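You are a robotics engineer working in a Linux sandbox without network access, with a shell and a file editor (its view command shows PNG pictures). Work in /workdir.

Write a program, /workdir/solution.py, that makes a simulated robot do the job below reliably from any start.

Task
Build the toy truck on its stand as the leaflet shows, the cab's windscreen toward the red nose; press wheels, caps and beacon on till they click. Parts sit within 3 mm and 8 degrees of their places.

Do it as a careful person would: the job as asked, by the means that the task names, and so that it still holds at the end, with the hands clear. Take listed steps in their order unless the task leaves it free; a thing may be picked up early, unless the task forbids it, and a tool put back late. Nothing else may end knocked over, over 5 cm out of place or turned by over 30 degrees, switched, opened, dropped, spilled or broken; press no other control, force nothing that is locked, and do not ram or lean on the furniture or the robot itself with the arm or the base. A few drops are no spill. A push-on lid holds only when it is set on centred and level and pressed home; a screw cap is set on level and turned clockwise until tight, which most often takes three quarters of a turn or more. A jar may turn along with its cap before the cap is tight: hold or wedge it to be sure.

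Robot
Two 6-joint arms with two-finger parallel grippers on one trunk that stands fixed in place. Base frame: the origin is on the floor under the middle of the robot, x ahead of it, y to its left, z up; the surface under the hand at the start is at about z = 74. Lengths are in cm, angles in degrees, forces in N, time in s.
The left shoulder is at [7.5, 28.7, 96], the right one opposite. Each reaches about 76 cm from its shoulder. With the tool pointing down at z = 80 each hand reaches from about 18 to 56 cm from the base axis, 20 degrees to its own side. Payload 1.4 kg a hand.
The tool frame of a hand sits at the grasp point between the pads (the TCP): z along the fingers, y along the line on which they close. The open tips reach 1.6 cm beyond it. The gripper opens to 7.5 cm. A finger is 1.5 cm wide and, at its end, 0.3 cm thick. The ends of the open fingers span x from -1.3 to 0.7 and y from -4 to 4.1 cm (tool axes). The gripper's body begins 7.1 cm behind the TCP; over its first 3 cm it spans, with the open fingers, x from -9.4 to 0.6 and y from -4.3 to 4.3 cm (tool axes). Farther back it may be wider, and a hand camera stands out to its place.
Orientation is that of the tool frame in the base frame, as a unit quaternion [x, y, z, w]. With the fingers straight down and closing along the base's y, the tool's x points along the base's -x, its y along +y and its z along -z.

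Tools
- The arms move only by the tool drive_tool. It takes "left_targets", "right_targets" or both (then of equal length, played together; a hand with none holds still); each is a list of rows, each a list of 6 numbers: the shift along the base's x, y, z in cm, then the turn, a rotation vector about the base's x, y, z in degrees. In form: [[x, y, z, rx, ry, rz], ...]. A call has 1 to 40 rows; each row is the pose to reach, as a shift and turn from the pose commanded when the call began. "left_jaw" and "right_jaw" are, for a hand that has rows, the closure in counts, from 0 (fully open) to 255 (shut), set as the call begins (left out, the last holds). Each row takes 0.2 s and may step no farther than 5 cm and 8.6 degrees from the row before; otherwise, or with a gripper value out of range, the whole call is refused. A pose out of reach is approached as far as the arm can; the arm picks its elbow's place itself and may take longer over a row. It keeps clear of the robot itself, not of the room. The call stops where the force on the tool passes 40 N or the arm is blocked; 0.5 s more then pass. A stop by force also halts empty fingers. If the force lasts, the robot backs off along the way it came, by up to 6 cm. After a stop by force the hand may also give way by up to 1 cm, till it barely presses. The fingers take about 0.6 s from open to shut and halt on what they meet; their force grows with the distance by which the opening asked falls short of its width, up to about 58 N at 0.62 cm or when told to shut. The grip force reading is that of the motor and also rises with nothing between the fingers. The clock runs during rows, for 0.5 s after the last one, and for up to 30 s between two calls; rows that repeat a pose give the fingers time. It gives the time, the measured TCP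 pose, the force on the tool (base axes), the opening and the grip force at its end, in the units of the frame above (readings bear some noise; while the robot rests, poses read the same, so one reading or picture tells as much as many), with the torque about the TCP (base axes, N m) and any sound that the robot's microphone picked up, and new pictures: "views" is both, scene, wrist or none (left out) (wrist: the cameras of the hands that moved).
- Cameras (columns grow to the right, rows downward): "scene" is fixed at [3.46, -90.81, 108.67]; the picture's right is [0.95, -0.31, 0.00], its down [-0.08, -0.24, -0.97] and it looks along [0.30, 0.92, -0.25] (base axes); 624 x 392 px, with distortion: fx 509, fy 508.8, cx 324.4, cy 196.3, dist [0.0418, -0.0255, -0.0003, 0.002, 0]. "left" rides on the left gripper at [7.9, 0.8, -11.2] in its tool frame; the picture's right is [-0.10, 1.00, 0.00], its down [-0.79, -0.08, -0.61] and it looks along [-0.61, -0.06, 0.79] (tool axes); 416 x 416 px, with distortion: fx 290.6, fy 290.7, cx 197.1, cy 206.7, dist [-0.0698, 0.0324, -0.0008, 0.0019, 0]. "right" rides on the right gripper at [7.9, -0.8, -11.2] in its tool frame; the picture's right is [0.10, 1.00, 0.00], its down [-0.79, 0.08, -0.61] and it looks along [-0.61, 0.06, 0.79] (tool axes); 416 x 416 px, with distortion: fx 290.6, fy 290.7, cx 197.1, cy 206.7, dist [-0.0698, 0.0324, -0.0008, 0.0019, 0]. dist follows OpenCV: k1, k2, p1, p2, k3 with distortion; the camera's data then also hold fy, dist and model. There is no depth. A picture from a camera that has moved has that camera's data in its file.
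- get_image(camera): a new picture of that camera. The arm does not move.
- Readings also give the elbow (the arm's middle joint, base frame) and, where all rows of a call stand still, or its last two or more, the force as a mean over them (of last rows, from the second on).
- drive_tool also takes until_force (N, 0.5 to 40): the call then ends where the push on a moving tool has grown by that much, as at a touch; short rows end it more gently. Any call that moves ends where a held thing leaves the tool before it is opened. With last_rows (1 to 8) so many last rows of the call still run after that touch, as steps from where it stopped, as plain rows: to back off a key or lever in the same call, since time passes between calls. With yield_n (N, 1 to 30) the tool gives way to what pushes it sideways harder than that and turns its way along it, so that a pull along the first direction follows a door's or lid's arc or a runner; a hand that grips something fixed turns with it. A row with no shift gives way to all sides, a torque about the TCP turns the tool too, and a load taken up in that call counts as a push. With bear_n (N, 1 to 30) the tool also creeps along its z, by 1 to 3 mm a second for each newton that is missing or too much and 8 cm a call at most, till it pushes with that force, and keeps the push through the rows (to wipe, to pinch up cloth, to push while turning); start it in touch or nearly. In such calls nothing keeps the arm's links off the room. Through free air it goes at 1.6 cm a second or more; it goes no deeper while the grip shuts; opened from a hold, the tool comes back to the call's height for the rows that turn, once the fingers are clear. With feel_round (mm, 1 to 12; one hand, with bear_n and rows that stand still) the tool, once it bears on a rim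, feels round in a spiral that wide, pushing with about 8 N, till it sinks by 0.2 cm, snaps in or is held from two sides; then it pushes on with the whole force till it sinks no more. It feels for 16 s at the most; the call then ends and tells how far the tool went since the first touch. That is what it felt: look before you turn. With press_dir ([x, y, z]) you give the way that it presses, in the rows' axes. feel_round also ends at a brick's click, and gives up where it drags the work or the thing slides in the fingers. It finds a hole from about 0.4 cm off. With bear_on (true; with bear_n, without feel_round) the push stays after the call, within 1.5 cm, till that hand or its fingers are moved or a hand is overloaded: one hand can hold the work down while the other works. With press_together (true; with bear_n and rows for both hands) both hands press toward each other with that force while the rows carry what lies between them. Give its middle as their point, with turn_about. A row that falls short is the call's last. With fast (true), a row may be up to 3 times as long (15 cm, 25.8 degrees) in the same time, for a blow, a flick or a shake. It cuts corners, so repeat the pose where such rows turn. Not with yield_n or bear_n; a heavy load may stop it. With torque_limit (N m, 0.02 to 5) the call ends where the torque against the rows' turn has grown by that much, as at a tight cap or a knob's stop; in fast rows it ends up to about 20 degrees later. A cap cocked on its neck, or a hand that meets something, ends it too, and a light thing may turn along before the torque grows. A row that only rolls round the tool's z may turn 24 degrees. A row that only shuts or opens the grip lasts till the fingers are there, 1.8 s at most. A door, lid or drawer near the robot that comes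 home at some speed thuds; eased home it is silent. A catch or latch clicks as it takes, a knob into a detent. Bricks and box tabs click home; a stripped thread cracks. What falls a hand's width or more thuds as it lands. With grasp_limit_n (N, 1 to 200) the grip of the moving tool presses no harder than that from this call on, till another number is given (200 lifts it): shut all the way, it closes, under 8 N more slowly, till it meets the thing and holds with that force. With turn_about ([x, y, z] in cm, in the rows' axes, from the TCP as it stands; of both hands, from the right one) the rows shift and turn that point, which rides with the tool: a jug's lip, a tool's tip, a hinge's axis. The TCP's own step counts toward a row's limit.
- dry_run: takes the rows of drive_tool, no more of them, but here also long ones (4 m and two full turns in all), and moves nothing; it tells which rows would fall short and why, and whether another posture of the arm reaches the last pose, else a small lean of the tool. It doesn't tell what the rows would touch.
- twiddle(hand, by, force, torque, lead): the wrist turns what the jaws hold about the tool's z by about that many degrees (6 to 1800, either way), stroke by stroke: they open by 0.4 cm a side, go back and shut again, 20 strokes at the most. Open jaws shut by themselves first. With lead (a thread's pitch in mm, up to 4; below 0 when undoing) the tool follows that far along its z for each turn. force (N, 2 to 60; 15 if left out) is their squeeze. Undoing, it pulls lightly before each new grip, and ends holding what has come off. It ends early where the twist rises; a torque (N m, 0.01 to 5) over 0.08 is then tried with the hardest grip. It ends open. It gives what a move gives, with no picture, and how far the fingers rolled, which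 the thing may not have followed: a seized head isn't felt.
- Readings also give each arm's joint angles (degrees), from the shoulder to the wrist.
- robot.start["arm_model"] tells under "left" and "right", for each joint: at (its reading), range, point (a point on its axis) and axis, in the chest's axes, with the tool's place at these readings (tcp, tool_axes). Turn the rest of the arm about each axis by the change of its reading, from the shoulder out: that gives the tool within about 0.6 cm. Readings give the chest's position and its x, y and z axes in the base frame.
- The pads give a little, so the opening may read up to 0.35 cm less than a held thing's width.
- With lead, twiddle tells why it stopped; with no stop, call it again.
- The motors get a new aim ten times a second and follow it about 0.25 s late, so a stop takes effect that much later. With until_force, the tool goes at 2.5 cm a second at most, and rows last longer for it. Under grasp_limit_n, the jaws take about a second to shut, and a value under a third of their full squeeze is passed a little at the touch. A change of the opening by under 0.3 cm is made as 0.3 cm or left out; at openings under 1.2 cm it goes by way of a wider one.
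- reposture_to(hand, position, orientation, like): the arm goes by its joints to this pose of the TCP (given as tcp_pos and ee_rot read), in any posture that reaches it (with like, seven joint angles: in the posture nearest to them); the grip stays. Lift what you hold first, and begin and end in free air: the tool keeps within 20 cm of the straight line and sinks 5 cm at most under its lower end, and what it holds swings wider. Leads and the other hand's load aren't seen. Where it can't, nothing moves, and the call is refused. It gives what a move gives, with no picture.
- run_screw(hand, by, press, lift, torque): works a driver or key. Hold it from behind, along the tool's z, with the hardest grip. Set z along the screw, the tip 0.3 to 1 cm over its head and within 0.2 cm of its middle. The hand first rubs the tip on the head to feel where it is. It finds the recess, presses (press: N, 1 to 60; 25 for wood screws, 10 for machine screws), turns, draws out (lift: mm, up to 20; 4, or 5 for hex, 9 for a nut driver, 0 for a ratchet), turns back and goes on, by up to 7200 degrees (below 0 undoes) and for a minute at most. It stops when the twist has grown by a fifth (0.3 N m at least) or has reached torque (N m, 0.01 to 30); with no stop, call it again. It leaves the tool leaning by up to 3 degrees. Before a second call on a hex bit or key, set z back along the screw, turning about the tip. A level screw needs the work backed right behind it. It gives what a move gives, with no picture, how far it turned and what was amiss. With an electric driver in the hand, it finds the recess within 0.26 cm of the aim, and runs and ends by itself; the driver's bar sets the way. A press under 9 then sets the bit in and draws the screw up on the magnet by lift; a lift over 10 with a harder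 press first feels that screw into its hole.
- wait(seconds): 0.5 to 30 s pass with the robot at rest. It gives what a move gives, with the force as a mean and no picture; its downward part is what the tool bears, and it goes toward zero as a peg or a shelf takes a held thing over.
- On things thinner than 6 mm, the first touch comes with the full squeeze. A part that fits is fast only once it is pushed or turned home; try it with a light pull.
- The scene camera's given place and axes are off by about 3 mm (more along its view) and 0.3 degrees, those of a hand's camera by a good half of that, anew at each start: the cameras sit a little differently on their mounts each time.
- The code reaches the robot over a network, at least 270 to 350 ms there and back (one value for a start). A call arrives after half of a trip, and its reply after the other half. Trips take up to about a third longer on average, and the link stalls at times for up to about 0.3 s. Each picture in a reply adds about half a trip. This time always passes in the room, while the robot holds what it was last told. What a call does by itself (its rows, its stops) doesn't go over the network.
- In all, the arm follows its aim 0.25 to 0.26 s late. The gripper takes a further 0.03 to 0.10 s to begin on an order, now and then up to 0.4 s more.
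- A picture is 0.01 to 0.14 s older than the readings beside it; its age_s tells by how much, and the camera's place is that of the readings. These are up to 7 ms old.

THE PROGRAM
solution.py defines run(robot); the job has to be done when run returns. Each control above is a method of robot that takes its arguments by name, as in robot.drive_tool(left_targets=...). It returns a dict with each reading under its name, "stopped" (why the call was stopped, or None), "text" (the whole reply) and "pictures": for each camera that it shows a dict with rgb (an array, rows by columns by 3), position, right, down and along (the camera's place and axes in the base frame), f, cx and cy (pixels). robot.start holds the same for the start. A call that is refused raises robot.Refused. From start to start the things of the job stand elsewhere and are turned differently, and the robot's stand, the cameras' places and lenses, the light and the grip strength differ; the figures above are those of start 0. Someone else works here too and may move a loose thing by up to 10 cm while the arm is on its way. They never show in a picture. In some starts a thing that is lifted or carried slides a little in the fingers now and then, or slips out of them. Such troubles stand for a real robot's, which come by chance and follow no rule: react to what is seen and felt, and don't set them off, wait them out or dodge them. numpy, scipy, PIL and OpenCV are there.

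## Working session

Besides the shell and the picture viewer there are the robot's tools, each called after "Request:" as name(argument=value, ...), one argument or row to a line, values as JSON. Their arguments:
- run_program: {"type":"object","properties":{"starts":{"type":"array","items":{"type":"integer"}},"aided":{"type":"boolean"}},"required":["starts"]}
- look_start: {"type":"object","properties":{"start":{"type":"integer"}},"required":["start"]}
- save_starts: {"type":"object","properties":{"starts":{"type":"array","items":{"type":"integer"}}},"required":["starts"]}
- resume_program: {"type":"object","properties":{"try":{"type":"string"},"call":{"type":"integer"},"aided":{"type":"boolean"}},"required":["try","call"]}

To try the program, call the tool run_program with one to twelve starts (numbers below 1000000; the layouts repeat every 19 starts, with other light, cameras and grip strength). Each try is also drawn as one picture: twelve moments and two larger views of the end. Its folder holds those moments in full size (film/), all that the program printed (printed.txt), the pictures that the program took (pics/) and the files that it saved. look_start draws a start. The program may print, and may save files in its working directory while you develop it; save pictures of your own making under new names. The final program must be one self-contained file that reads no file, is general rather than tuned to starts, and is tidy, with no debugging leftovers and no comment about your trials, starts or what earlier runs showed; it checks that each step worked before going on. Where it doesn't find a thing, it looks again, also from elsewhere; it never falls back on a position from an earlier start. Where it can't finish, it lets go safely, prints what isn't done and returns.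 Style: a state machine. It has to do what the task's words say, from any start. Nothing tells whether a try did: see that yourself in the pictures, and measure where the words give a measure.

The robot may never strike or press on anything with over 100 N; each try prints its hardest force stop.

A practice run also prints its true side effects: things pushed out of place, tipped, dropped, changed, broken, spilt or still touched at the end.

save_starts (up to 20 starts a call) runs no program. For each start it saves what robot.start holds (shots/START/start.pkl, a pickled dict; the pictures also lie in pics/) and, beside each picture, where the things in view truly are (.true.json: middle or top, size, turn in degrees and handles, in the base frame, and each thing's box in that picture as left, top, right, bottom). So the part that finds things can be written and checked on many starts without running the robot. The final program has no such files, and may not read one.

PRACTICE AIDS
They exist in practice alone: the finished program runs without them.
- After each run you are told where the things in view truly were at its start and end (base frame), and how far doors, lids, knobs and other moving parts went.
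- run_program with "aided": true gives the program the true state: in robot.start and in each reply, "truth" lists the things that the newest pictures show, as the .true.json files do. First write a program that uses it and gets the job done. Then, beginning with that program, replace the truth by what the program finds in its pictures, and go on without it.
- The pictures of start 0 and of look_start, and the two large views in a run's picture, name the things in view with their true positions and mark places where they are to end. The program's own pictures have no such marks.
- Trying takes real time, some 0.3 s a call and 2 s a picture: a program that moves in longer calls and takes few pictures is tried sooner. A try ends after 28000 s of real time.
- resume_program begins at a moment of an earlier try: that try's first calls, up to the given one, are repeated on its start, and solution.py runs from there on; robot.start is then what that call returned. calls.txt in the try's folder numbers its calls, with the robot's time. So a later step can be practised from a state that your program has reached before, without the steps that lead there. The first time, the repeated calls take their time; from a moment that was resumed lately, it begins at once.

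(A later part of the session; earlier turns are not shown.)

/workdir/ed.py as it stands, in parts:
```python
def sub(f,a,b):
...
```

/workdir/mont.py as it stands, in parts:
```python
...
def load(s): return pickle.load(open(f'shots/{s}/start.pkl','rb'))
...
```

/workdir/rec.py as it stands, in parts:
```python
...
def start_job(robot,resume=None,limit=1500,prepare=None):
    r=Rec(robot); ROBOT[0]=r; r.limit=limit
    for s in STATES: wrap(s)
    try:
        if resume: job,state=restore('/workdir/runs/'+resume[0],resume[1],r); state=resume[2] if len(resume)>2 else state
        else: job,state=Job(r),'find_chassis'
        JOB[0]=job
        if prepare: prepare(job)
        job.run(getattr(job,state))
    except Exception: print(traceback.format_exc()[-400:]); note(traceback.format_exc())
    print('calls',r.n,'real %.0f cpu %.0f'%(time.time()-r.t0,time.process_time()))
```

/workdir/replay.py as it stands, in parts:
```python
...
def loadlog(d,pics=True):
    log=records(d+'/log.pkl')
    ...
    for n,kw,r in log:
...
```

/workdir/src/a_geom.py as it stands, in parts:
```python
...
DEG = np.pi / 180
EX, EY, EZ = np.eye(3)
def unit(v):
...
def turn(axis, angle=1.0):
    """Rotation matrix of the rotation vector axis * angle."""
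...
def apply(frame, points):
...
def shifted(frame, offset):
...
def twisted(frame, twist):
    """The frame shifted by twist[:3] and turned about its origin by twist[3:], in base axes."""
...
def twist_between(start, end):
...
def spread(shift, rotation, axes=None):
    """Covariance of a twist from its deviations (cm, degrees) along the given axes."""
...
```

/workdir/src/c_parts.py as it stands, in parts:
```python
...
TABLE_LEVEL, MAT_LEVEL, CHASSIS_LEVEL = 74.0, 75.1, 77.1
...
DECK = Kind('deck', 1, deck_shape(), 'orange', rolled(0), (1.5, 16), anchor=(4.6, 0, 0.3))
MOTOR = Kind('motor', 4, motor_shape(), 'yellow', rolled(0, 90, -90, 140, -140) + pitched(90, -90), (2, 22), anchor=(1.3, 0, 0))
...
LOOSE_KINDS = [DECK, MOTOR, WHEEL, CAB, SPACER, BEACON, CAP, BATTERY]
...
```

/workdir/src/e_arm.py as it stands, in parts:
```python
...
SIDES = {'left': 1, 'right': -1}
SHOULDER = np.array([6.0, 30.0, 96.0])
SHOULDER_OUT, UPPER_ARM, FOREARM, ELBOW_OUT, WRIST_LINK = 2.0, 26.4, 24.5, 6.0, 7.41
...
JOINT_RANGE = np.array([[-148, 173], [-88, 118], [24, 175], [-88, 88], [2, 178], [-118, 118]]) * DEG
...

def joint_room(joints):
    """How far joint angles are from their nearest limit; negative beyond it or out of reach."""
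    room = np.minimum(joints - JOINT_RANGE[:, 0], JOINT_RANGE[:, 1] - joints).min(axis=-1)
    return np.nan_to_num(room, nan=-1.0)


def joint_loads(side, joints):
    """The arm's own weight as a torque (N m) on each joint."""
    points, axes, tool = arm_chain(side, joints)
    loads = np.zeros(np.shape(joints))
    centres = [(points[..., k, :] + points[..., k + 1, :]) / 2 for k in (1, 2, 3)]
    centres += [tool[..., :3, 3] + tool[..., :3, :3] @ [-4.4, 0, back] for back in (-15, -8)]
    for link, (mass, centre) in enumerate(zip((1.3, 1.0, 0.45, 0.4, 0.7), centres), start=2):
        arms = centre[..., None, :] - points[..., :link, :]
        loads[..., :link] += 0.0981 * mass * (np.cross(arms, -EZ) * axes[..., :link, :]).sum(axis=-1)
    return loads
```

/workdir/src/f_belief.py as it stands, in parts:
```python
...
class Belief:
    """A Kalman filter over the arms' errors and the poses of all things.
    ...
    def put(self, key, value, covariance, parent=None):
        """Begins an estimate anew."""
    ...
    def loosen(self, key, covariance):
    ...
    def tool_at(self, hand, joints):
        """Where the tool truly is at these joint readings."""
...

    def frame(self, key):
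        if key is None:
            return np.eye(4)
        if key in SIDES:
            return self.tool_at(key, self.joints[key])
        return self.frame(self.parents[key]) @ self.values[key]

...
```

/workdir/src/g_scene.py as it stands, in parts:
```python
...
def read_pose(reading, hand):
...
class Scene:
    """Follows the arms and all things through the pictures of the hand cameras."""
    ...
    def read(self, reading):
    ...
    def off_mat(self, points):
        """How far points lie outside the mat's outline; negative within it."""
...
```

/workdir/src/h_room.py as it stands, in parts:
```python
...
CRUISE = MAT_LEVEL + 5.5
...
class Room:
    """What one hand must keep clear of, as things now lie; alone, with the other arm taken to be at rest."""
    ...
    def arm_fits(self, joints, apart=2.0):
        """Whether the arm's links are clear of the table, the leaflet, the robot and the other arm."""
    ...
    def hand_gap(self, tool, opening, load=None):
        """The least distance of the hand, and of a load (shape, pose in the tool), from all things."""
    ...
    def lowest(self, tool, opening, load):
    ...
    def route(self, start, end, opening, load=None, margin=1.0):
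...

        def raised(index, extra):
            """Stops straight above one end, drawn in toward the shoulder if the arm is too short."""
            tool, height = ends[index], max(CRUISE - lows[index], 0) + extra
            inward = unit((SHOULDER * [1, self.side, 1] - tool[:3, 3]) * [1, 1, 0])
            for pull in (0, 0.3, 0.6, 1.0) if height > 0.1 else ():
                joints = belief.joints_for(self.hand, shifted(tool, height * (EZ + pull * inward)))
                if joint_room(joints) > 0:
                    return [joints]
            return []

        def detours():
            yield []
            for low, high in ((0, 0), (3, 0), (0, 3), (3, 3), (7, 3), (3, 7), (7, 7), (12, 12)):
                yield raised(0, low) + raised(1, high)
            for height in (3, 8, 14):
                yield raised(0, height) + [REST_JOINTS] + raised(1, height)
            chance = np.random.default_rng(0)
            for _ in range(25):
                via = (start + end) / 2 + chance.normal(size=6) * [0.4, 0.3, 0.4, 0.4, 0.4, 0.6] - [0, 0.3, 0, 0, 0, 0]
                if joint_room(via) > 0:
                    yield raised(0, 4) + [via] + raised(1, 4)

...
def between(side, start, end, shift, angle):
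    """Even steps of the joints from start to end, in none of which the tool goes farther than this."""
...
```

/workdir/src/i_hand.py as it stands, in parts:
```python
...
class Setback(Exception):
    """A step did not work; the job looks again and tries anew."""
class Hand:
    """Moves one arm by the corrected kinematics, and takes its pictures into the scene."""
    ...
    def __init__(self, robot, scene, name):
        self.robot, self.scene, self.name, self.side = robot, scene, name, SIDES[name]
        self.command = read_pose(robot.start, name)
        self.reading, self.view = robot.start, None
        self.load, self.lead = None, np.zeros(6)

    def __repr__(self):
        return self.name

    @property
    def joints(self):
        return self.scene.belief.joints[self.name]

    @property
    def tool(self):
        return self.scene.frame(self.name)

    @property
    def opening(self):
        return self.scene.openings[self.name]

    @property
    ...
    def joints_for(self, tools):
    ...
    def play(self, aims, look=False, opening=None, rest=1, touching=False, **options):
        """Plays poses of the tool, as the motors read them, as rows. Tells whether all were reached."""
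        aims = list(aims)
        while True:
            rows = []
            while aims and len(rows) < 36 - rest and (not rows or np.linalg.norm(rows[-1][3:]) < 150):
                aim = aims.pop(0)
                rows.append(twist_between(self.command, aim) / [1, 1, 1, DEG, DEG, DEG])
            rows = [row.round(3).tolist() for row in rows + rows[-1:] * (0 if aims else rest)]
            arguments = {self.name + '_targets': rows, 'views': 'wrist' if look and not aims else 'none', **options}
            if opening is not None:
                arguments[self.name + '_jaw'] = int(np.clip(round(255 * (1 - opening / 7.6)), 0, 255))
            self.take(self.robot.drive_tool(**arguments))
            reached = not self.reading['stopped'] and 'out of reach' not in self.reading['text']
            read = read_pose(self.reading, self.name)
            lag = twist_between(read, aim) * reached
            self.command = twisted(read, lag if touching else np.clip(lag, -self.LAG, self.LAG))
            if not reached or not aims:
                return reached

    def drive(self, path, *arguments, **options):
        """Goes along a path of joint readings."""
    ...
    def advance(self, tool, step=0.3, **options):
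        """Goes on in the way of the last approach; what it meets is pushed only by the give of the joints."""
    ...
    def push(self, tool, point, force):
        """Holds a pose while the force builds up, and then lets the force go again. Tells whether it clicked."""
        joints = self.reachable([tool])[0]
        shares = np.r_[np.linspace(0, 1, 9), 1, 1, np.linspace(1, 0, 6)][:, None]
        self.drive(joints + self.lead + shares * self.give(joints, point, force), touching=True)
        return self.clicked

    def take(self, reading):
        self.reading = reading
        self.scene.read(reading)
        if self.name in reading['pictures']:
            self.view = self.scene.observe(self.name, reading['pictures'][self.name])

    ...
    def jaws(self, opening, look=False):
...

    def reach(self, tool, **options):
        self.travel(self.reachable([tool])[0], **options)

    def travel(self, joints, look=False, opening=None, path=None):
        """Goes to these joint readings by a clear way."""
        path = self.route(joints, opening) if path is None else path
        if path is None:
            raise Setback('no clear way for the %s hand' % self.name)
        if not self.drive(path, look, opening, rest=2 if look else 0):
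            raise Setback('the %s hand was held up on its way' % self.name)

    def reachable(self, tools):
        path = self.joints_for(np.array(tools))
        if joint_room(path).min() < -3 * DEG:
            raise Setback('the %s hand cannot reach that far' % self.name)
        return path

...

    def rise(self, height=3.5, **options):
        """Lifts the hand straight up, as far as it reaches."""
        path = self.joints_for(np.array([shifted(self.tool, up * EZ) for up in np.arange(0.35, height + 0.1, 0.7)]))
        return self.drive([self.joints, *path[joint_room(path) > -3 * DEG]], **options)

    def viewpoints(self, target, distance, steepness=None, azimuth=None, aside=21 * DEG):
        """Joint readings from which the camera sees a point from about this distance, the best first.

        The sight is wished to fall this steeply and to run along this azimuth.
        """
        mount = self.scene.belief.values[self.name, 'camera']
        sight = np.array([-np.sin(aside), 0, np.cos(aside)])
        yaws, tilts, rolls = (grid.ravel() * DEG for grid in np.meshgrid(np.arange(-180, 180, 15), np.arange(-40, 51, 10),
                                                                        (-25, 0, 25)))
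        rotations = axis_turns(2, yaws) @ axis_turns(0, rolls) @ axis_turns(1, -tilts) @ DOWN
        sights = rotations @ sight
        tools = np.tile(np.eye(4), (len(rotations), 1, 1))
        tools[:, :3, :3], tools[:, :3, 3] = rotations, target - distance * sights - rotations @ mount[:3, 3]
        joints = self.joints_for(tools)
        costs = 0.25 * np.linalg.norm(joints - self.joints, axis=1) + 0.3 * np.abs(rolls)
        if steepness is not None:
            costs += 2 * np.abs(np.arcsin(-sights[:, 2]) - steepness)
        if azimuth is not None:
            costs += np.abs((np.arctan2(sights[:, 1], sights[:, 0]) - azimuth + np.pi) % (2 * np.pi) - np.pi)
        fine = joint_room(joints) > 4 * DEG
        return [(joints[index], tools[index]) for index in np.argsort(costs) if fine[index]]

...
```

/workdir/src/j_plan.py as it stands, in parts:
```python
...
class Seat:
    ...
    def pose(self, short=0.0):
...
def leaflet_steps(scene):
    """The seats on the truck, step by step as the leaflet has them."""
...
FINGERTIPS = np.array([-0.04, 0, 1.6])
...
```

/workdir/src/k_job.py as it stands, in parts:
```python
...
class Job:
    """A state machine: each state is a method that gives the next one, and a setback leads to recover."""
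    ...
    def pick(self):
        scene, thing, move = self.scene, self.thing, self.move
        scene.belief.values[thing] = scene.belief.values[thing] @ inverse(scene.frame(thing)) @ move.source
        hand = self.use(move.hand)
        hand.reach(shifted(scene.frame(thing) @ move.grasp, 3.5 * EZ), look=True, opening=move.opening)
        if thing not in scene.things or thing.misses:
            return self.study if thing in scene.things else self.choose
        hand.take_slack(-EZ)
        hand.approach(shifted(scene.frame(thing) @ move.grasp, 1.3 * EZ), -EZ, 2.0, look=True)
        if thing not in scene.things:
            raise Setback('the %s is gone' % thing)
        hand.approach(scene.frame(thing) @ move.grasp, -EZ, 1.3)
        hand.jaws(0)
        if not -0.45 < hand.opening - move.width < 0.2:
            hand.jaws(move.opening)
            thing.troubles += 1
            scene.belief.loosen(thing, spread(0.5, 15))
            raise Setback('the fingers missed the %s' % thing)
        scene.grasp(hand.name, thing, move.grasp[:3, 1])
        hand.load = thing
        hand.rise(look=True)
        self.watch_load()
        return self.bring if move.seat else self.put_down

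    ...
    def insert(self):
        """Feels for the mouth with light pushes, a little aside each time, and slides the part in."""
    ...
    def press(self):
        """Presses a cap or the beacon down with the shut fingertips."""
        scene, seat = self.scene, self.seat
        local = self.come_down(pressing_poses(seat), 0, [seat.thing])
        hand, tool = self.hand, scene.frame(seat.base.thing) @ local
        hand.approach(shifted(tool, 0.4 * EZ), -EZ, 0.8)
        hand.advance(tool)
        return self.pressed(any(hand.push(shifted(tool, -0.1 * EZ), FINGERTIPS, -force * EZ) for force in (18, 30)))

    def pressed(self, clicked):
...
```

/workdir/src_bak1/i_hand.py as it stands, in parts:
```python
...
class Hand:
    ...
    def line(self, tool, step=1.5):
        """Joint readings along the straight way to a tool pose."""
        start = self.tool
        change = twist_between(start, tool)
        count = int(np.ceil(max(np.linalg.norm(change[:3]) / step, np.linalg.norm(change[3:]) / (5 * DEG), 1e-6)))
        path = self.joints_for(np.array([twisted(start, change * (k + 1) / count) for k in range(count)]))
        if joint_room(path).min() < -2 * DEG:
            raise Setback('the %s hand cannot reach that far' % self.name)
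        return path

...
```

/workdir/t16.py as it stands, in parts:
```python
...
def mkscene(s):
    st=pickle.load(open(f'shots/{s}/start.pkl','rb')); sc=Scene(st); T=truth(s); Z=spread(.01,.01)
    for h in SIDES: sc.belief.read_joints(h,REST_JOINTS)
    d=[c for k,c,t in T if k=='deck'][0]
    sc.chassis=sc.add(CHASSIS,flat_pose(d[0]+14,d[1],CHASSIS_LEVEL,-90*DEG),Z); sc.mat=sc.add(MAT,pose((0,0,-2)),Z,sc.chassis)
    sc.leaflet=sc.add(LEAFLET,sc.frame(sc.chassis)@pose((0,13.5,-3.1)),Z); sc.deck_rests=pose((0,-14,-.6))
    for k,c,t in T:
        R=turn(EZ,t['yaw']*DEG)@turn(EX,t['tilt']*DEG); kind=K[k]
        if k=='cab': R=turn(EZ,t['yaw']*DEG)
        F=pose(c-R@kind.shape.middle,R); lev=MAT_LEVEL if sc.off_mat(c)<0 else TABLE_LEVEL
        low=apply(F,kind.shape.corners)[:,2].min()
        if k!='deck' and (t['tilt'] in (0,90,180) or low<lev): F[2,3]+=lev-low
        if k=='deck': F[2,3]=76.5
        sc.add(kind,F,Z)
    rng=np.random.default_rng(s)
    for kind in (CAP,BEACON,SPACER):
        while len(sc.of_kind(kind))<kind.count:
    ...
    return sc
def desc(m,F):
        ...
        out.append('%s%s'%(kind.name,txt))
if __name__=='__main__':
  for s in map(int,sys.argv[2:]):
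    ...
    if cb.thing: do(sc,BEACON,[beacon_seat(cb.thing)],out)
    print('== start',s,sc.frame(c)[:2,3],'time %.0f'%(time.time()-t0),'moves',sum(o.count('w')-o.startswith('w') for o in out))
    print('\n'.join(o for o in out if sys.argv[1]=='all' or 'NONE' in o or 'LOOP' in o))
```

```bash
cd /workdir; export OMP_NUM_THREADS=1 OPENBLAS_NUM_THREADS=1; cat > /tmp/q.py <<'EOF'
from replay import *
import collections
C=collections.Counter()
for d in sorted(glob.glob('runs/0*')):
    if not os.path.exists(d+'/log.pkl'): continue
    try: log=loadlog(d,False)
    except Exception as e: continue
    for i,(n,kw,r) in enumerate(log):
        for l in r.get('text','').split('\n'):
            if 'heard' in l: C[l]+=1
    keys=set(k for n,kw,r in log for k in r)
print(C); print(keys)
log=loadlog('runs/014_start3',False); print(log[126][2]['text'])
EOF
PYTHONPATH=. python3 /tmp/q.py; cat runs/014_start3/printed.txt; cat src/a_geom.py | grep -E "^def |^[A-Z]" ; grep -E "^class |    def |^def " src/b_shapes.py src/d_vision.py
```

```text
Setback: the cap did not click.
Setback: the cap did not click.
Setback: the cap did not click.
Not done: 4 of 4, cap.
Not done: 1 of 1, battery.
Not done: 1 of 1, cab.
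Not done: 1 of 1, beacon.
calls 147 real 369 cpu 32
Lengths are in cm, angles in radians unless a name says degrees, and poses are 4 x 4 matrices.
DEG = np.pi / 180
EX, EY, EZ = np.eye(3)
def unit(v):
def turn(axis, angle=1.0):
def rotvec(matrix):
def pose(position=(0, 0, 0), rotation=None):
def flat_pose(x, y, z, yaw):
def yaw_of(frame):
def inverse(frame):
def apply(frame, points):
def shifted(frame, offset):
def twisted(frame, twist):
def twist_between(start, end):
def about(point, rotation):
def swing(source, target):
def axes_from(y_axis, z_axis):
def angle_between(a, b):
def spread(shift, rotation, axes=None):
def ramp(value, zero, one):
src/b_shapes.py:class Solid:
src/b_shapes.py:    def __init__(self, outline, low, high, colour, top=None, smooth=False, frame=None, taper=1.0):
src/b_shapes.py:    def top(self, frame, x, y, grow):
src/b_shapes.py:def rectangle(x_low, x_high, y_low, y_high):
src/b_shapes.py:def circle(radius, x=0.0, y=0.0, count=24):
src/b_shapes.py:def box(x_low, x_high, y_low, y_high, z_low, z_high, colour, **options):
src/b_shapes.py:def cylinder(radius, low, high, colour, x=0.0, y=0.0, count=24, **options):
src/b_shapes.py:def fence(x_low, x_high, y_low, y_high, wall, height, colour):
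src/b_shapes.py:def patch(outline, height, colour, ground, frame=None):
src/b_shapes.py:class Shape:
src/b_shapes.py:    def __init__(self, solids, marks=(), plain=(), step=0.2, creases=True):
src/b_shapes.py:    def without_seams(self, rows):
src/b_shapes.py:    def hides(self, eye, points, grow=0.0, short=0.06):
src/b_shapes.py:    def distances(self, points):
src/b_shapes.py:    def distance(self, points):
src/b_shapes.py:    def near(self, points, margin):
src/d_vision.py:def chroma(rgb):
src/d_vision.py:def colour_shares(rgb):
src/d_vision.py:class Lens:
src/d_vision.py:    def __init__(self, picture):
src/d_vision.py:    def develop(self, picture):
src/d_vision.py:class View:
src/d_vision.py:    def __init__(self, lens, picture, camera):
src/d_vision.py:    def share(self, colour):
src/d_vision.py:    def project(self, points):
src/d_vision.py:    def rays(self, pixels):
src/d_vision.py:    def on_level(self, pixels, height):
src/d_vision.py:    def sees(self, points, others=()):
src/d_vision.py:def sample(image, pixels):
src/d_vision.py:class Edges:
src/d_vision.py:    def __init__(self, view, shape, frame, reach, others=()):
src/d_vision.py:    def best_shifts(self, radius, count=1):
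src/d_vision.py:    def scan(self, reach):
src/d_vision.py:    def match(self, frame, width):
src/d_vision.py:class Fit:
src/d_vision.py:    def __init__(self, shape, guess, covariance, views, others=(), widths=(6, 3, 1.5, 0.8), start=None):
src/d_vision.py:def silhouette(view, shape, frame, mask, value, corner=(0, 0), rim=0):
src/d_vision.py:class Patch:
src/d_vision.py:    def __init__(self, view, kind, pixel, radius, others):
src/d_vision.py:    def overlap(self, frame):Traceback (most recent call last):
  File "/tmp/q.py", line 1, in <module>
    from replay import *
  File "/workdir/replay.py", line 1, in <module>
    from dev import *
  File "/workdir/dev.py", line 3, in <module>
    for _f in SRC: exec(compile(open(_f).read(),_f,'exec'))
                   ~~~~^^^^^^^^^^^^^^^^^^^^^^^^^^^^^^^^^^^^
  File "/workdir/src/a_geom.py", line 8, in <module>
    import cv2
ModuleNotFoundError: No module named 'cv2'
```

```bash
cd /workdir; export OMP_NUM_THREADS=1 OPENBLAS_NUM_THREADS=1; PYTHONPATH=.:$PYTHONPATH python3 /tmp/q.py; cat ed.py; sed -n 1,12p src/a_geom.py
```

```text
Counter({'heard: snap': 4, 'heard: thud': 1})
{'right_ee_rot', 'left_finger_force', 'right_mean force', "right joints allow a turn about the tool's z of", 'pictures', 'left_ft_force', 'right_ft_torque', 'left_elbow', "left joints allow a turn about the tool's z of", 'stopped', 'clock', 'left_joint angles', 'right_grip_width', 'head pan, tilt', 'left_grip_width', 'right_finger_force', 'left_mean force', 'text', 'heard', 'left_ft_torque', 'right_joint angles', 'chest axes', 'right_elbow', 'chest position', 'right_tcp_pos', 'arm_model', 'left_tcp_pos', 'left_ee_rot', 'right_ft_force'}
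clock: 351.9
left_tcp_pos: [32.75, 29.88, 101.71]
left_ee_rot: [0.001, 0.996, 0.001, 0.091]
left_ft_force: [0.0, -0.5, -0.6]
left_ft_torque: [0.01, -0.02, -0.03]
left_grip_width: 6.09
left_finger_force: 0.1
left_joint angles: [0.3, -0.4, 0.0, 95.7, 74.4, 90.1, 0.2]
left_elbow: [7.81, 29.99, 122.4]
right_tcp_pos: [40.27, -6.0, 83.23]
right_ee_rot: [-0.012, 0.993, -0.001, 0.117]
right_ft_force: [0.9, 1.4, 4.3]
right_ft_torque: [-0.01, 0.01, -0.01]
right_grip_width: 0.0
right_finger_force: 44.2
right_joint angles: [34.8, 36.0, 0.0, 90.4, 42.6, 97.5, 32.7]
right_elbow: [20.39, -20.0, 117.4]
right joints allow a turn about the tool's z of: [80.0, -160.0]
chest position: [-0.0, -0.0, 96.0]
chest axes: [[1.0, 0.0, 0.0001], [0.0, 1.0, 0.0], [-0.0001, 0.0, 1.0]]
heard: snap
def sub(f,a,b):
    f='/workdir/src/'+f if not f.startswith('/') else f
    s=open(f).read(); assert s.count(a)==1,(f,s.count(a),a); open(f,'w').write(s.replace(a,b))
def between(f,a,b,new):
    f='/workdir/src/'+f if not f.startswith('/') else f
    s=open(f).read(); assert s.count(a)==1,(f,s.count(a),a); i=s.index(a); j=s.index(b,i) if b else len(s); open(f,'w').write(s[:i]+new+s[j:])
"""Builds the toy truck on its stand, step by step as the leaflet shows.

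Lengths are in cm, angles in radians unless a name says degrees, and poses are 4 x 4 matrices.
"""
from functools import lru_cache
from itertools import product

import cv2
import numpy as np
from scipy.optimize import least_squares
from scipy.spatial import ConvexHull, cKDTree
from scipy.spatial.transform import Rotation
```

```bash
cd /workdir; export OMP_NUM_THREADS=1 OPENBLAS_NUM_THREADS=1; cat > /tmp/p.py <<'EOF'
from ed import *
between('e_arm.py','def joint_room(joints):','def joint_loads','''def joint_room(joints):
    """How far joint angles are from their nearest limit; negative beyond it or out of reach.

    A nearly straight elbow turns far for little way, so there 6 degrees stand for each cm of reach that is left.
    """
    room = np.minimum(joints - JOINT_RANGE[:, 0], JOINT_RANGE[:, 1] - joints).min(axis=-1)
    straight = np.arctan2(ELBOW_OUT, FOREARM)
    left = (UPPER_ARM + FOREARM) * (np.cos((JOINT_RANGE[2, 0] - straight) / 2) - np.cos((joints[..., 2] - straight) / 2))
    return np.nan_to_num(np.minimum(room, 6 * DEG * left), nan=-1.0)


''')
sub('f_belief.py','''    def frame(self, key):
        if key is None:''','''    def joints_near(self, hand, tool):
        """The joint readings for a pose in free air; if the arm is too short, the tool leans back toward the shoulder."""
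        axis = unit(np.cross(tool[:3, 3] - SHOULDER * [1, SIDES[hand], 1], EZ))
        leaned = [pose(tool[:3, 3], turn(axis, lean * DEG) @ tool[:3, :3]) for lean in range(0, 31, 2)]
        joints = self.joints_for(hand, np.array(leaned))
        return joints[np.minimum(joint_room(joints), 3 * DEG).argmax()]

    def frame(self, key):
        if key is None:''')
between('h_room.py','        def raised(index, extra):','        def detours():','''        def raised(index, extra):
            """A stop above one end, if the arm reaches it."""
            height = max(CRUISE - lows[index], 0) + extra
            joints = belief.joints_near(self.hand, shifted(ends[index], height * EZ))
            return [joints] if height > 0.1 and joint_room(joints) > 0 else []

''')
sub('i_hand.py','''    @property
    def clicked(self):
        return 'click' in self.reading['text']

''','')
sub('i_hand.py',"self.load, self.lead = None, np.zeros(6)","self.load, self.lead, self.clicks = None, np.zeros(6), 0")
sub('i_hand.py','''        self.reading = reading
''','''        self.reading = reading
        self.clicks += any(sound in str(reading.get('heard')) for sound in ('snap', 'click'))
''')
sub('i_hand.py','''lets the force go again. Tells whether it clicked."""''','''lets the force go again."""''')
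sub('i_hand.py','''touching=True)
        return self.clicked
''','''touching=True)
''')
between('i_hand.py','    def reach(self, tool, **options):','    def travel','''    def hover(self, tool, **options):
        """Goes to, or nearly to, a pose in free air."""
        joints = self.scene.belief.joints_near(self.name, tool)
        if joint_room(joints) < -2 * DEG:
            raise Setback('the %s hand cannot reach that far' % self.name)
        self.travel(joints, **options)

''')
between('i_hand.py','    def rise(self','    def viewpoints','''    def rise(self, height=3.5, **options):
        """Lifts the hand straight up, as far as it reaches."""
        tools = [shifted(self.tool, up * EZ) for up in np.arange(0.35, height + 0.1, 0.7)]
        path = np.r_[self.joints_for(np.array(tools[:2])), [self.scene.belief.joints_near(self.name, tool) for tool in tools[2:]]]
        return self.drive([self.joints, *path[joint_room(path) > -2 * DEG]], **options)

''')
s=open('src/k_job.py').read().replace('hand.reach(','hand.hover('); open('src/k_job.py','w').write(s)
sub('i_hand.py','if joint_room(path).min() < -3 * DEG:','if joint_room(path).min() < -2 * DEG:')
EOF
PYTHONPATH=.:$PYTHONPATH python3 /tmp/p.py
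cat > dry.py <<'EOF'
# kinematic dry run of the whole job: no vision, no physics
from t16 import *
import types, traceback
class Refused(Exception): pass
class Bot:
    Refused=Refused
    def __init__(s,start):
        s.start=start; s.cmd={h:read_pose(start,h) for h in SIDES}; s.w={h:7.5 for h in SIDES}; s.n=0; s.job=None; s.rows=0
    def reading(s,heard=None):
        r=dict(stopped=None,text='',pictures={},heard=heard)
        for h in SIDES: r[h+'_tcp_pos']=s.cmd[h][:3,3]; r[h+'_ee_rot']=Rotation.from_matrix(s.cmd[h][:3,:3]).as_quat(); r[h+'_grip_width']=s.w[h]
        return r
    def drive_tool(s,**k):
        s.n+=1; heard=None
        for h in SIDES:
            if h+'_targets' in k:
                rows=np.array(k[h+'_targets']); s.rows+=len(rows); assert len(rows)<=40 and np.isfinite(rows).all()
                fr=[s.cmd[h]]+[twisted(s.cmd[h],r*[1,1,1,DEG,DEG,DEG]) for r in rows]
                for a,b in zip(fr,fr[1:]):
                    t=twist_between(a,b); assert np.linalg.norm(t[:3])<=5 and np.linalg.norm(t[3:])<=8.6*DEG,('row',t)
                s.cmd[h]=fr[-1]
                if h+'_jaw' in k:
                    s.w[h]=min(7.5,7.6*(1-k[h+'_jaw']/255))
                    if k[h+'_jaw']==255 and s.state=='pick': s.w[h]=s.job.move.width-.1
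                    if k[h+'_jaw']==255 and s.state=='squeeze': s.w[h]=3.8; heard='snap'
        if s.state=='press' and len(rows)==18: heard='snap'
        return s.reading(heard)
V=types.SimpleNamespace(fits={})
Scene.observe=lambda *a:V
Scene.check_fingers=Scene.find_leaflet=Scene.discover=lambda *a:None
Scene.review=Scene.check_ends=Hand.sees=lambda *a:True
def dry(s,seed=0,show=False,move=None):
    sc=mkscene(s); bot=Bot(pickle.load(open(f'shots/{s}/start.pkl','rb'))); job=Job(bot); bot.job=job
    for h in job.hands.values(): h.scene=sc; h.view=V
    job.scene=sc; sc.read(bot.start); rng=np.random.default_rng(seed*100+s)
    for h in SIDES: sc.belief.values[h]=np.r_[Belief.ARM_SPREAD*rng.normal(size=18)*np.r_[[.4]*3,[.7]*15],np.zeros(6)]*(seed>0)
    for t in sc.things: t.sure=True; t.fitted=t.kind not in LOOSE_KINDS
    job.steps=leaflet_steps(sc); out=[]; state=job.choose; t0=time.time(); moves=0; bad=0
    while state and bot.n<1200:
        bot.state=name=state.__name__; t1=time.time()
        try:
            state=state()
            if name=='plan':
                m=job.move; moves+=1; out.append('%s[%s w%.1f %s>%s c%.1f %s]'%(job.thing,m.hand[0],m.width,desc(m,m.source)[5:],desc(m,m.target)[5:],m.cost,m.target[:2,3].round() if m.seat else 'rest'))
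            if name=='put_down':
                t=job.thing; kind=t.kind; F=sc.frame(t); r=min((turn(EZ,y)@r[0] for r in kind.rests for y in np.arange(0,360,2)*DEG),key=lambda R:np.linalg.norm(R-F[:3,:3])) if kind is MOTOR else F[:3,:3]
                F[:3,:3]=r; F[2,3]+=(76.1 if kind is DECK else MAT_LEVEL if sc.off_mat(F[:3,3])<0 else TABLE_LEVEL)-apply(F,kind.shape.corners)[:,2].min(); sc.belief.put(t,F,spread(.01,.01))
            if time.time()-t1>12: out.append('!slow %s %.0f'%(name,time.time()-t1))
        except Setback as e:
            out.append('!%s %s %s: %s'%(name,job.thing,sc.frame(job.thing)[:3,3].round(),e)); bad+=1; job.failures+=1; state=job.recover
            if job.failures>=3:
                seat=job.seat if job.seat and not job.seat.done and job.seat.kind is job.thing.kind else job.seats[0]; t=seat.thing or job.thing
                out.append('!!GIVE UP'); seat.thing=t; seat.done=t.fitted=True; sc.belief.put(t,seat.frame,spread(.01,.01),seat.base.thing); job.failures=0
                for h in job.hands.values(): h.load=None
                state=job.choose
        except Exception: out.append('!'+traceback.format_exc()[-500:]); break
    print('== start',s,'seed',seed,sc.frame(sc.chassis)[:2,3],'cpu %.0f'%(time.time()-t0),'moves',moves,'calls',bot.n,'rows',bot.rows,'bad',bad)
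    txt=' '.join(o for o in out if show or o[0]=='!')
    if txt: print(txt)
    sys.stdout.flush()
if __name__=='__main__':
    for s in sys.argv[3:]: dry(int(s),int(sys.argv[2]),sys.argv[1]=='all')
EOF
python3 - <<'EOF'
import sys; sys.path.insert(0,'/workdir')
from ed import *
sub('k_job.py','''        hand.jaws(0)
        clicked = hand.clicked
        hand.jaws(5.0)
        scene.belief.loosen(seat.base.thing, spread(0.08, 2))
        return self.pressed(clicked)
''','''        clicks = hand.clicks
        hand.jaws(0)
        hand.jaws(5.0)
        scene.belief.loosen(seat.base.thing, spread(0.08, 2))
        return self.pressed(hand.clicks > clicks)
''')
sub('k_job.py','''        hand.advance(tool)
        return self.pressed(any(hand.push(shifted(tool, -0.1 * EZ), FINGERTIPS, -force * EZ) for force in (18, 30)))
''','''        clicks = hand.clicks
        hand.advance(tool)
        for force in (18, 30):
            if hand.clicks == clicks:
                hand.push(shifted(tool, -0.1 * EZ), FINGERTIPS, -force * EZ)
        return self.pressed(hand.clicks > clicks)
''')
EOF
(python3 dry.py all 0 12 > /tmp/o1 2>&1 &  python3 dry.py all 0 9 > /tmp/o2 2>&1; wait); cat /tmp/o1 /tmp/o2
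```

```text
== start 12 seed 0 [48.  -3.5] cpu 24 moves 29 calls 382 rows 2955 bad 6
motor[l w6.3 +40>-35 c3.9 rest] motor[l w1.9 +25>+25 c0.6 [51.  1.]] motor[l w6.3 -35>+55 c2.3 [45. -8.]] motor[l w6.3 -35>+55 c2.3 [45.  1.]] motor[l w6.3 +15>+15 c11.9 rest] motor[r w6.3 +50>-40 c4.9 rest] motor[r w1.9 +10>+10 c0.3 [51. -8.]] wheel[l w4.2 -40>+50 c2.0 [ 43. -10.]] !bring wheel [33. 23. 79.]: no clear way for the left hand wheel[l w4.2 -40>+50 c2.2 [43.  3.]] !bring wheel [33. 23. 79.]: no clear way for the left hand wheel[l w4.2 -35>+55 c2.5 [43.  3.]] !bring wheel [33. 23. 79.]: no clear way for the left hand !!GIVE UP wheel[l w4.2 -35>+55 c2.0 [ 43. -10.]] !bring wheel [29. 15. 79.]: no clear way for the left hand wheel[l w4.2 -35>+55 c2.4 [ 43. -10.]] !bring wheel [29. 15. 79.]: no clear way for the left hand wheel[l w4.2 -35>+55 c2.6 [ 43. -10.]] !bring wheel [29. 15. 79.]: no clear way for the left hand !!GIVE UP wheel[l w4.2 +45>-45 c4.0 rest] wheel[l w4.2 +25>+25 c0.7 [53.  3.]] wheel[l w4.2 +50>-40 c3.8 rest] wheel[r w4.2 +20>+20 c0.6 [ 53. -10.]] spacer[r w1.3  +0> +0 c0.0 [ 46. -12.]] spacer[r w1.3  -5> -5 c0.3 [ 50. -12.]] spacer[r w1.3 +20>+20 c0.4 [46.  5.]] spacer[r w1.3 +30>+30 c1.9 [50.  5.]] deck[r w5.6 +10>+10 c0.3 [48. -4.]] cap[r w1.3  +0> +0 c0.9 [ 50. -12.]] cap[r w1.3  +0> +0 c0.9 [ 46. -12.]] cap[r w1.3 +20>+20 c1.3 [46.  5.]] cap[r w1.3 +25>+25 c1.5 [50.  5.]] battery[r w4.6 +15>+15 c0.7 [48.  0.]] cab[r w4.6  -0> -0 c0.0 [48. -8.]] beacon[r w1.6  +0> +0 c0.4 [48. -8.]]
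== start 9 seed 0 [58.   6.5] cpu 275 moves 120 calls 1203 rows 7673 bad 0
motor[l w6.3 +40>-35 c4.2 rest] motor[l w1.9 -15>-15 c1.3 [55.  2.]] motor[l w6.3 +35>-40 c3.3 rest] motor[l w1.9 -10>-10 c0.4 [55. 11.]] motor[l w6.3  -2>+25 c12.2 rest] motor[l w6.3  +0> +0 c11.7 rest] motor[l w6.3  +0> +0 c11.7 rest] motor[l w6.3  +0> +0 c11.7 rest] motor[l w6.3  +0> +0 c11.7 rest] motor[l w6.3  +0> +0 c11.7 rest] motor[l w6.3  +0> +0 c11.7 rest] motor[l w6.3  +0> +0 c11.7 rest] motor[l w6.3  +0> +0 c11.7 rest] motor[l w6.3  +0> +0 c11.7 rest] motor[l w6.3  +0> +0 c11.7 rest] motor[l w6.3  +0> +0 c11.7 rest] motor[l w6.3  +0> +0 c11.7 rest] motor[l w6.3  +0> +0 c11.7 rest] motor[l w6.3  +0> +0 c11.7 rest] motor[l w6.3  +0> +0 c11.7 rest] motor[l w6.3  +0> +0 c11.7 rest] motor[l w6.3  +0> +0 c11.7 rest] motor[l w6.3  +0> +0 c11.7 rest] motor[l w6.3  +0> +0 c11.7 rest] motor[l w6.3  +0> +0 c11.7 rest] motor[l w6.3  +0> +0 c11.7 rest] motor[l w6.3  +0> +0 c11.7 rest] motor[l w6.3  +0> +0 c11.7 rest] motor[l w6.3  +0> +0 c11.7 rest] motor[l w6.3  +0> +0 c11.7 rest] motor[l w6.3  +0> +0 c11.7 rest] motor[l w6.3  +0> +0 c11.7 rest] motor[l w6.3  +0> +0 c11.7 rest] motor[l w6.3  +0> +0 c11.7 rest] motor[l w6.3  +0> +0 c11.7 rest] motor[l w6.3  +0> +0 c11.7 rest] motor[l w6.3  +0> +0 c11.7 rest] motor[l w6.3  +0> +0 c11.7 rest] motor[l w6.3  +0> +0 c11.7 rest] motor[l w6.3  +0> +0 c11.7 rest] motor[l w6.3  +0> +0 c11.7 rest] motor[l w6.3  +0> +0 c11.7 rest] motor[l w6.3  +0> +0 c11.7 rest] motor[l w6.3  +0> +0 c11.7 rest] motor[l w6.3  +0> +0 c11.7 rest] motor[l w6.3  +0> +0 c11.7 rest] motor[l w6.3  +0> +0 c11.7 rest] motor[l w6.3  +0> +0 c11.7 rest] motor[l w6.3  +0> +0 c11.7 rest] motor[l w6.3  +0> +0 c11.7 rest] motor[l w6.3  +0> +0 c11.7 rest] motor[l w6.3  +0> +0 c11.7 rest] motor[l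 w6.3  +0> +0 c11.7 rest] motor[l w6.3  +0> +0 c11.7 rest] motor[l w6.3  +0> +0 c11.7 rest] motor[l w6.3  +0> +0 c11.7 rest] motor[l w6.3  +0> +0 c11.7 rest] motor[l w6.3  +0> +0 c11.7 rest] motor[l w6.3  +0> +0 c11.7 rest] motor[l w6.3  +0> +0 c11.7 rest] motor[l w6.3  +0> +0 c11.7 rest] motor[l w6.3  +0> +0 c11.7 rest] motor[l w6.3  +0> +0 c11.7 rest] motor[l w6.3  +0> +0 c11.7 rest] motor[l w6.3  +0> +0 c11.7 rest] motor[l w6.3  +0> +0 c11.7 rest] motor[l w6.3  +0> +0 c11.7 rest] motor[l w6.3  +0> +0 c11.7 rest] motor[l w6.3  +0> +0 c11.7 rest] motor[l w6.3  +0> +0 c11.7 rest] motor[l w6.3  +0> +0 c11.7 rest] motor[l w6.3  +0> +0 c11.7 rest] motor[l w6.3  +0> +0 c11.7 rest] motor[l w6.3  +0> +0 c11.7 rest] motor[l w6.3  +0> +0 c11.7 rest] motor[l w6.3  +0> +0 c11.7 rest] motor[l w6.3  +0> +0 c11.7 rest] motor[l w6.3  +0> +0 c11.7 rest] motor[l w6.3  +0> +0 c11.7 rest] motor[l w6.3  +0> +0 c11.7 rest] motor[l w6.3  +0> +0 c11.7 rest] motor[l w6.3  +0> +0 c11.7 rest] motor[l w6.3  +0> +0 c11.7 rest] motor[l w6.3  +0> +0 c11.7 rest] motor[l w6.3  +0> +0 c11.7 rest] motor[l w6.3  +0> +0 c11.7 rest] motor[l w6.3  +0> +0 c11.7 rest] motor[l w6.3  +0> +0 c11.7 rest] motor[l w6.3  +0> +0 c11.7 rest] motor[l w6.3  +0> +0 c11.7 rest] motor[l w6.3  +0> +0 c11.7 rest] motor[l w6.3  +0> +0 c11.7 rest] motor[l w6.3  +0> +0 c11.7 rest] motor[l w6.3  +0> +0 c11.7 rest] motor[l w6.3  +0> +0 c11.7 rest] motor[l w6.3  +0> +0 c11.7 rest] motor[l w6.3  +0> +0 c11.7 rest] motor[l w6.3  +0> +0 c11.7 rest] motor[l w6.3  +0> +0 c11.7 rest] motor[l w6.3  +0> +0 c11.7 rest] motor[l w6.3  +0> +0 c11.7 rest] motor[l w6.3  +0> +0 c11.7 rest] motor[l w6.3  +0> +0 c11.7 rest] motor[l w6.3  +0> +0 c11.7 rest] motor[l w6.3  +0> +0 c11.7 rest] motor[l w6.3  +0> +0 c11.7 rest] motor[l w6.3  +0> +0 c11.7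 rest] motor[l w6.3  +0> +0 c11.7 rest] motor[l w6.3  +0> +0 c11.7 rest] motor[l w6.3  +0> +0 c11.7 rest] motor[l w6.3  +0> +0 c11.7 rest] motor[l w6.3  +0> +0 c11.7 rest] motor[l w6.3  +0> +0 c11.7 rest] motor[l w6.3  +0> +0 c11.7 rest] motor[l w6.3  +0> +0 c11.7 rest] motor[l w6.3  +0> +0 c11.7 rest] motor[l w6.3  +0> +0 c11.7 rest] motor[l w6.3  +0> +0 c11.7 rest] motor[l w6.3  +0> +0 c11.7 rest] motor[l w6.3  +0> +0 c11.7 rest]
```

```bash
cd /workdir; export OMP_NUM_THREADS=1 OPENBLAS_NUM_THREADS=1; python3 - <<'EOF'
import sys; sys.path.insert(0,'/workdir')
from ed import *
sub('/workdir/dry.py',"                m=job.move; moves+=1;","                m=job.move; moves+=1; job.thing.rests=getattr(job.thing,'rests',0)+(not m.seat)\n                if job.thing.rests>3: job.failures+=3; raise Setback('LOOP')\n               ")
sub('/workdir/dry.py',"def dry(s,","""_route=Room.route
def route(self,start,end,opening,load=None,margin=1.0):
    r=_route(self,start,end,opening,load,margin)
    if r is None and os.environ.get('WHY'):
        b=self.scene.belief
        for nm,q in (('start',start),('end',end)):
            T=b.tool_at(self.hand,q); print('  ',nm,(q/DEG).round(),T[:3,3].round(1),'z',T[:3,2].round(2),'fits',self.arm_fits(q,.5),'gap %.2f %.2f'%(self.hand_gap(T,opening),self.hand_gap(T,opening,load)),'low %.1f'%self.lowest(T,opening,load))
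            for up in (1,2,4,7):
                q2=b.joints_near(self.hand,shifted(T,up*EZ)); T2=b.tool_at(self.hand,q2); print('      up',up,'room %.0f'%(joint_room(q2)/DEG),self.arm_fits(q2,.5),'gap %.2f'%self.hand_gap(T2,opening,load),end='')
            print()
        if os.environ['WHY']=='1': sys.exit()
    return r
Room.route=route
def dry(s,""")
EOF
WHY=1 python3 dry.py bad 0 12
```

```text
   start [-15.  35. 123.  39.  53.  62.] [33.  23.7 80.2] z [-0.08 -0.64 -0.77] fits True gap 1.50 1.50 low 77.7
      up 1 room 47 True gap 1.50      up 2 room 45 True gap 1.50      up 4 room 40 True gap 1.50      up 7 room 34 True gap 1.50
   end [ 59.  47.  89.  12. 131.  46.] [40.2 -9.7 80.2] z [ 0.77  0.   -0.64] fits True gap 1.50 1.00 low 77.6
      up 1 room 47 True gap 1.00      up 2 room 47 True gap 1.21      up 4 room 47 True gap 1.50      up 7 room 47 True gap 1.50
```

```bash
cd /workdir; export OMP_NUM_THREADS=1 OPENBLAS_NUM_THREADS=1; python3 - <<'EOF'
import sys; sys.path.insert(0,'/workdir')
from ed import *
sub('/workdir/dry.py',"        if os.environ['WHY']=='1'","""        qa,qb=[b.joints_near(self.hand,shifted(b.tool_at(self.hand,q),5*EZ)) for q in (start,end)]
        for a,c in ((start,qa),(qa,qb),(qb,end)):
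            print('   leg',' '.join('%s%.1f/%.0f'%('' if self.arm_fits(q,.5) else 'X',self.hand_gap(b.tool_at(self.hand,q),opening,load),self.lowest(b.tool_at(self.hand,q),opening,load)) for q in between(self.side,a,c,1.5,5*DEG)))
        if os.environ['WHY']=='1'""")
EOF
WHY=1 python3 dry.py bad 0 12
```

```text
   start [-15.  35. 123.  39.  53.  62.] [33.  23.7 80.2] z [-0.08 -0.64 -0.77] fits True gap 1.50 1.50 low 77.7
      up 1 room 47 True gap 1.50      up 2 room 45 True gap 1.50      up 4 room 40 True gap 1.50      up 7 room 34 True gap 1.50
   end [ 59.  47.  89.  12. 131.  46.] [40.2 -9.7 80.2] z [ 0.77  0.   -0.64] fits True gap 1.50 1.00 low 77.6
      up 1 room 47 True gap 1.00      up 2 room 47 True gap 1.21      up 4 room 47 True gap 1.50      up 7 room 47 True gap 1.50
   leg 1.5/79 1.5/80 1.5/81 1.5/83
   leg 1.5/83 1.5/82 1.5/81 1.5/81 1.5/80 1.5/80 1.5/79 1.5/79 1.5/79 1.5/78 1.5/78 1.5/77 1.5/77 0.9/77 0.4/77 0.1/77 -0.1/77 -0.1/76 -0.1/76 -0.1/76 -0.1/76 0.1/77 0.6/77 0.8/77 0.5/77 0.0/77 -0.2/77 -0.1/78 -0.1/78 0.2/79 0.5/79 0.6/79 1.1/80 1.3/80 1.5/81 1.5/81 1.5/82 1.5/83
   leg 1.5/81 1.5/80 1.0/79 1.0/78
```

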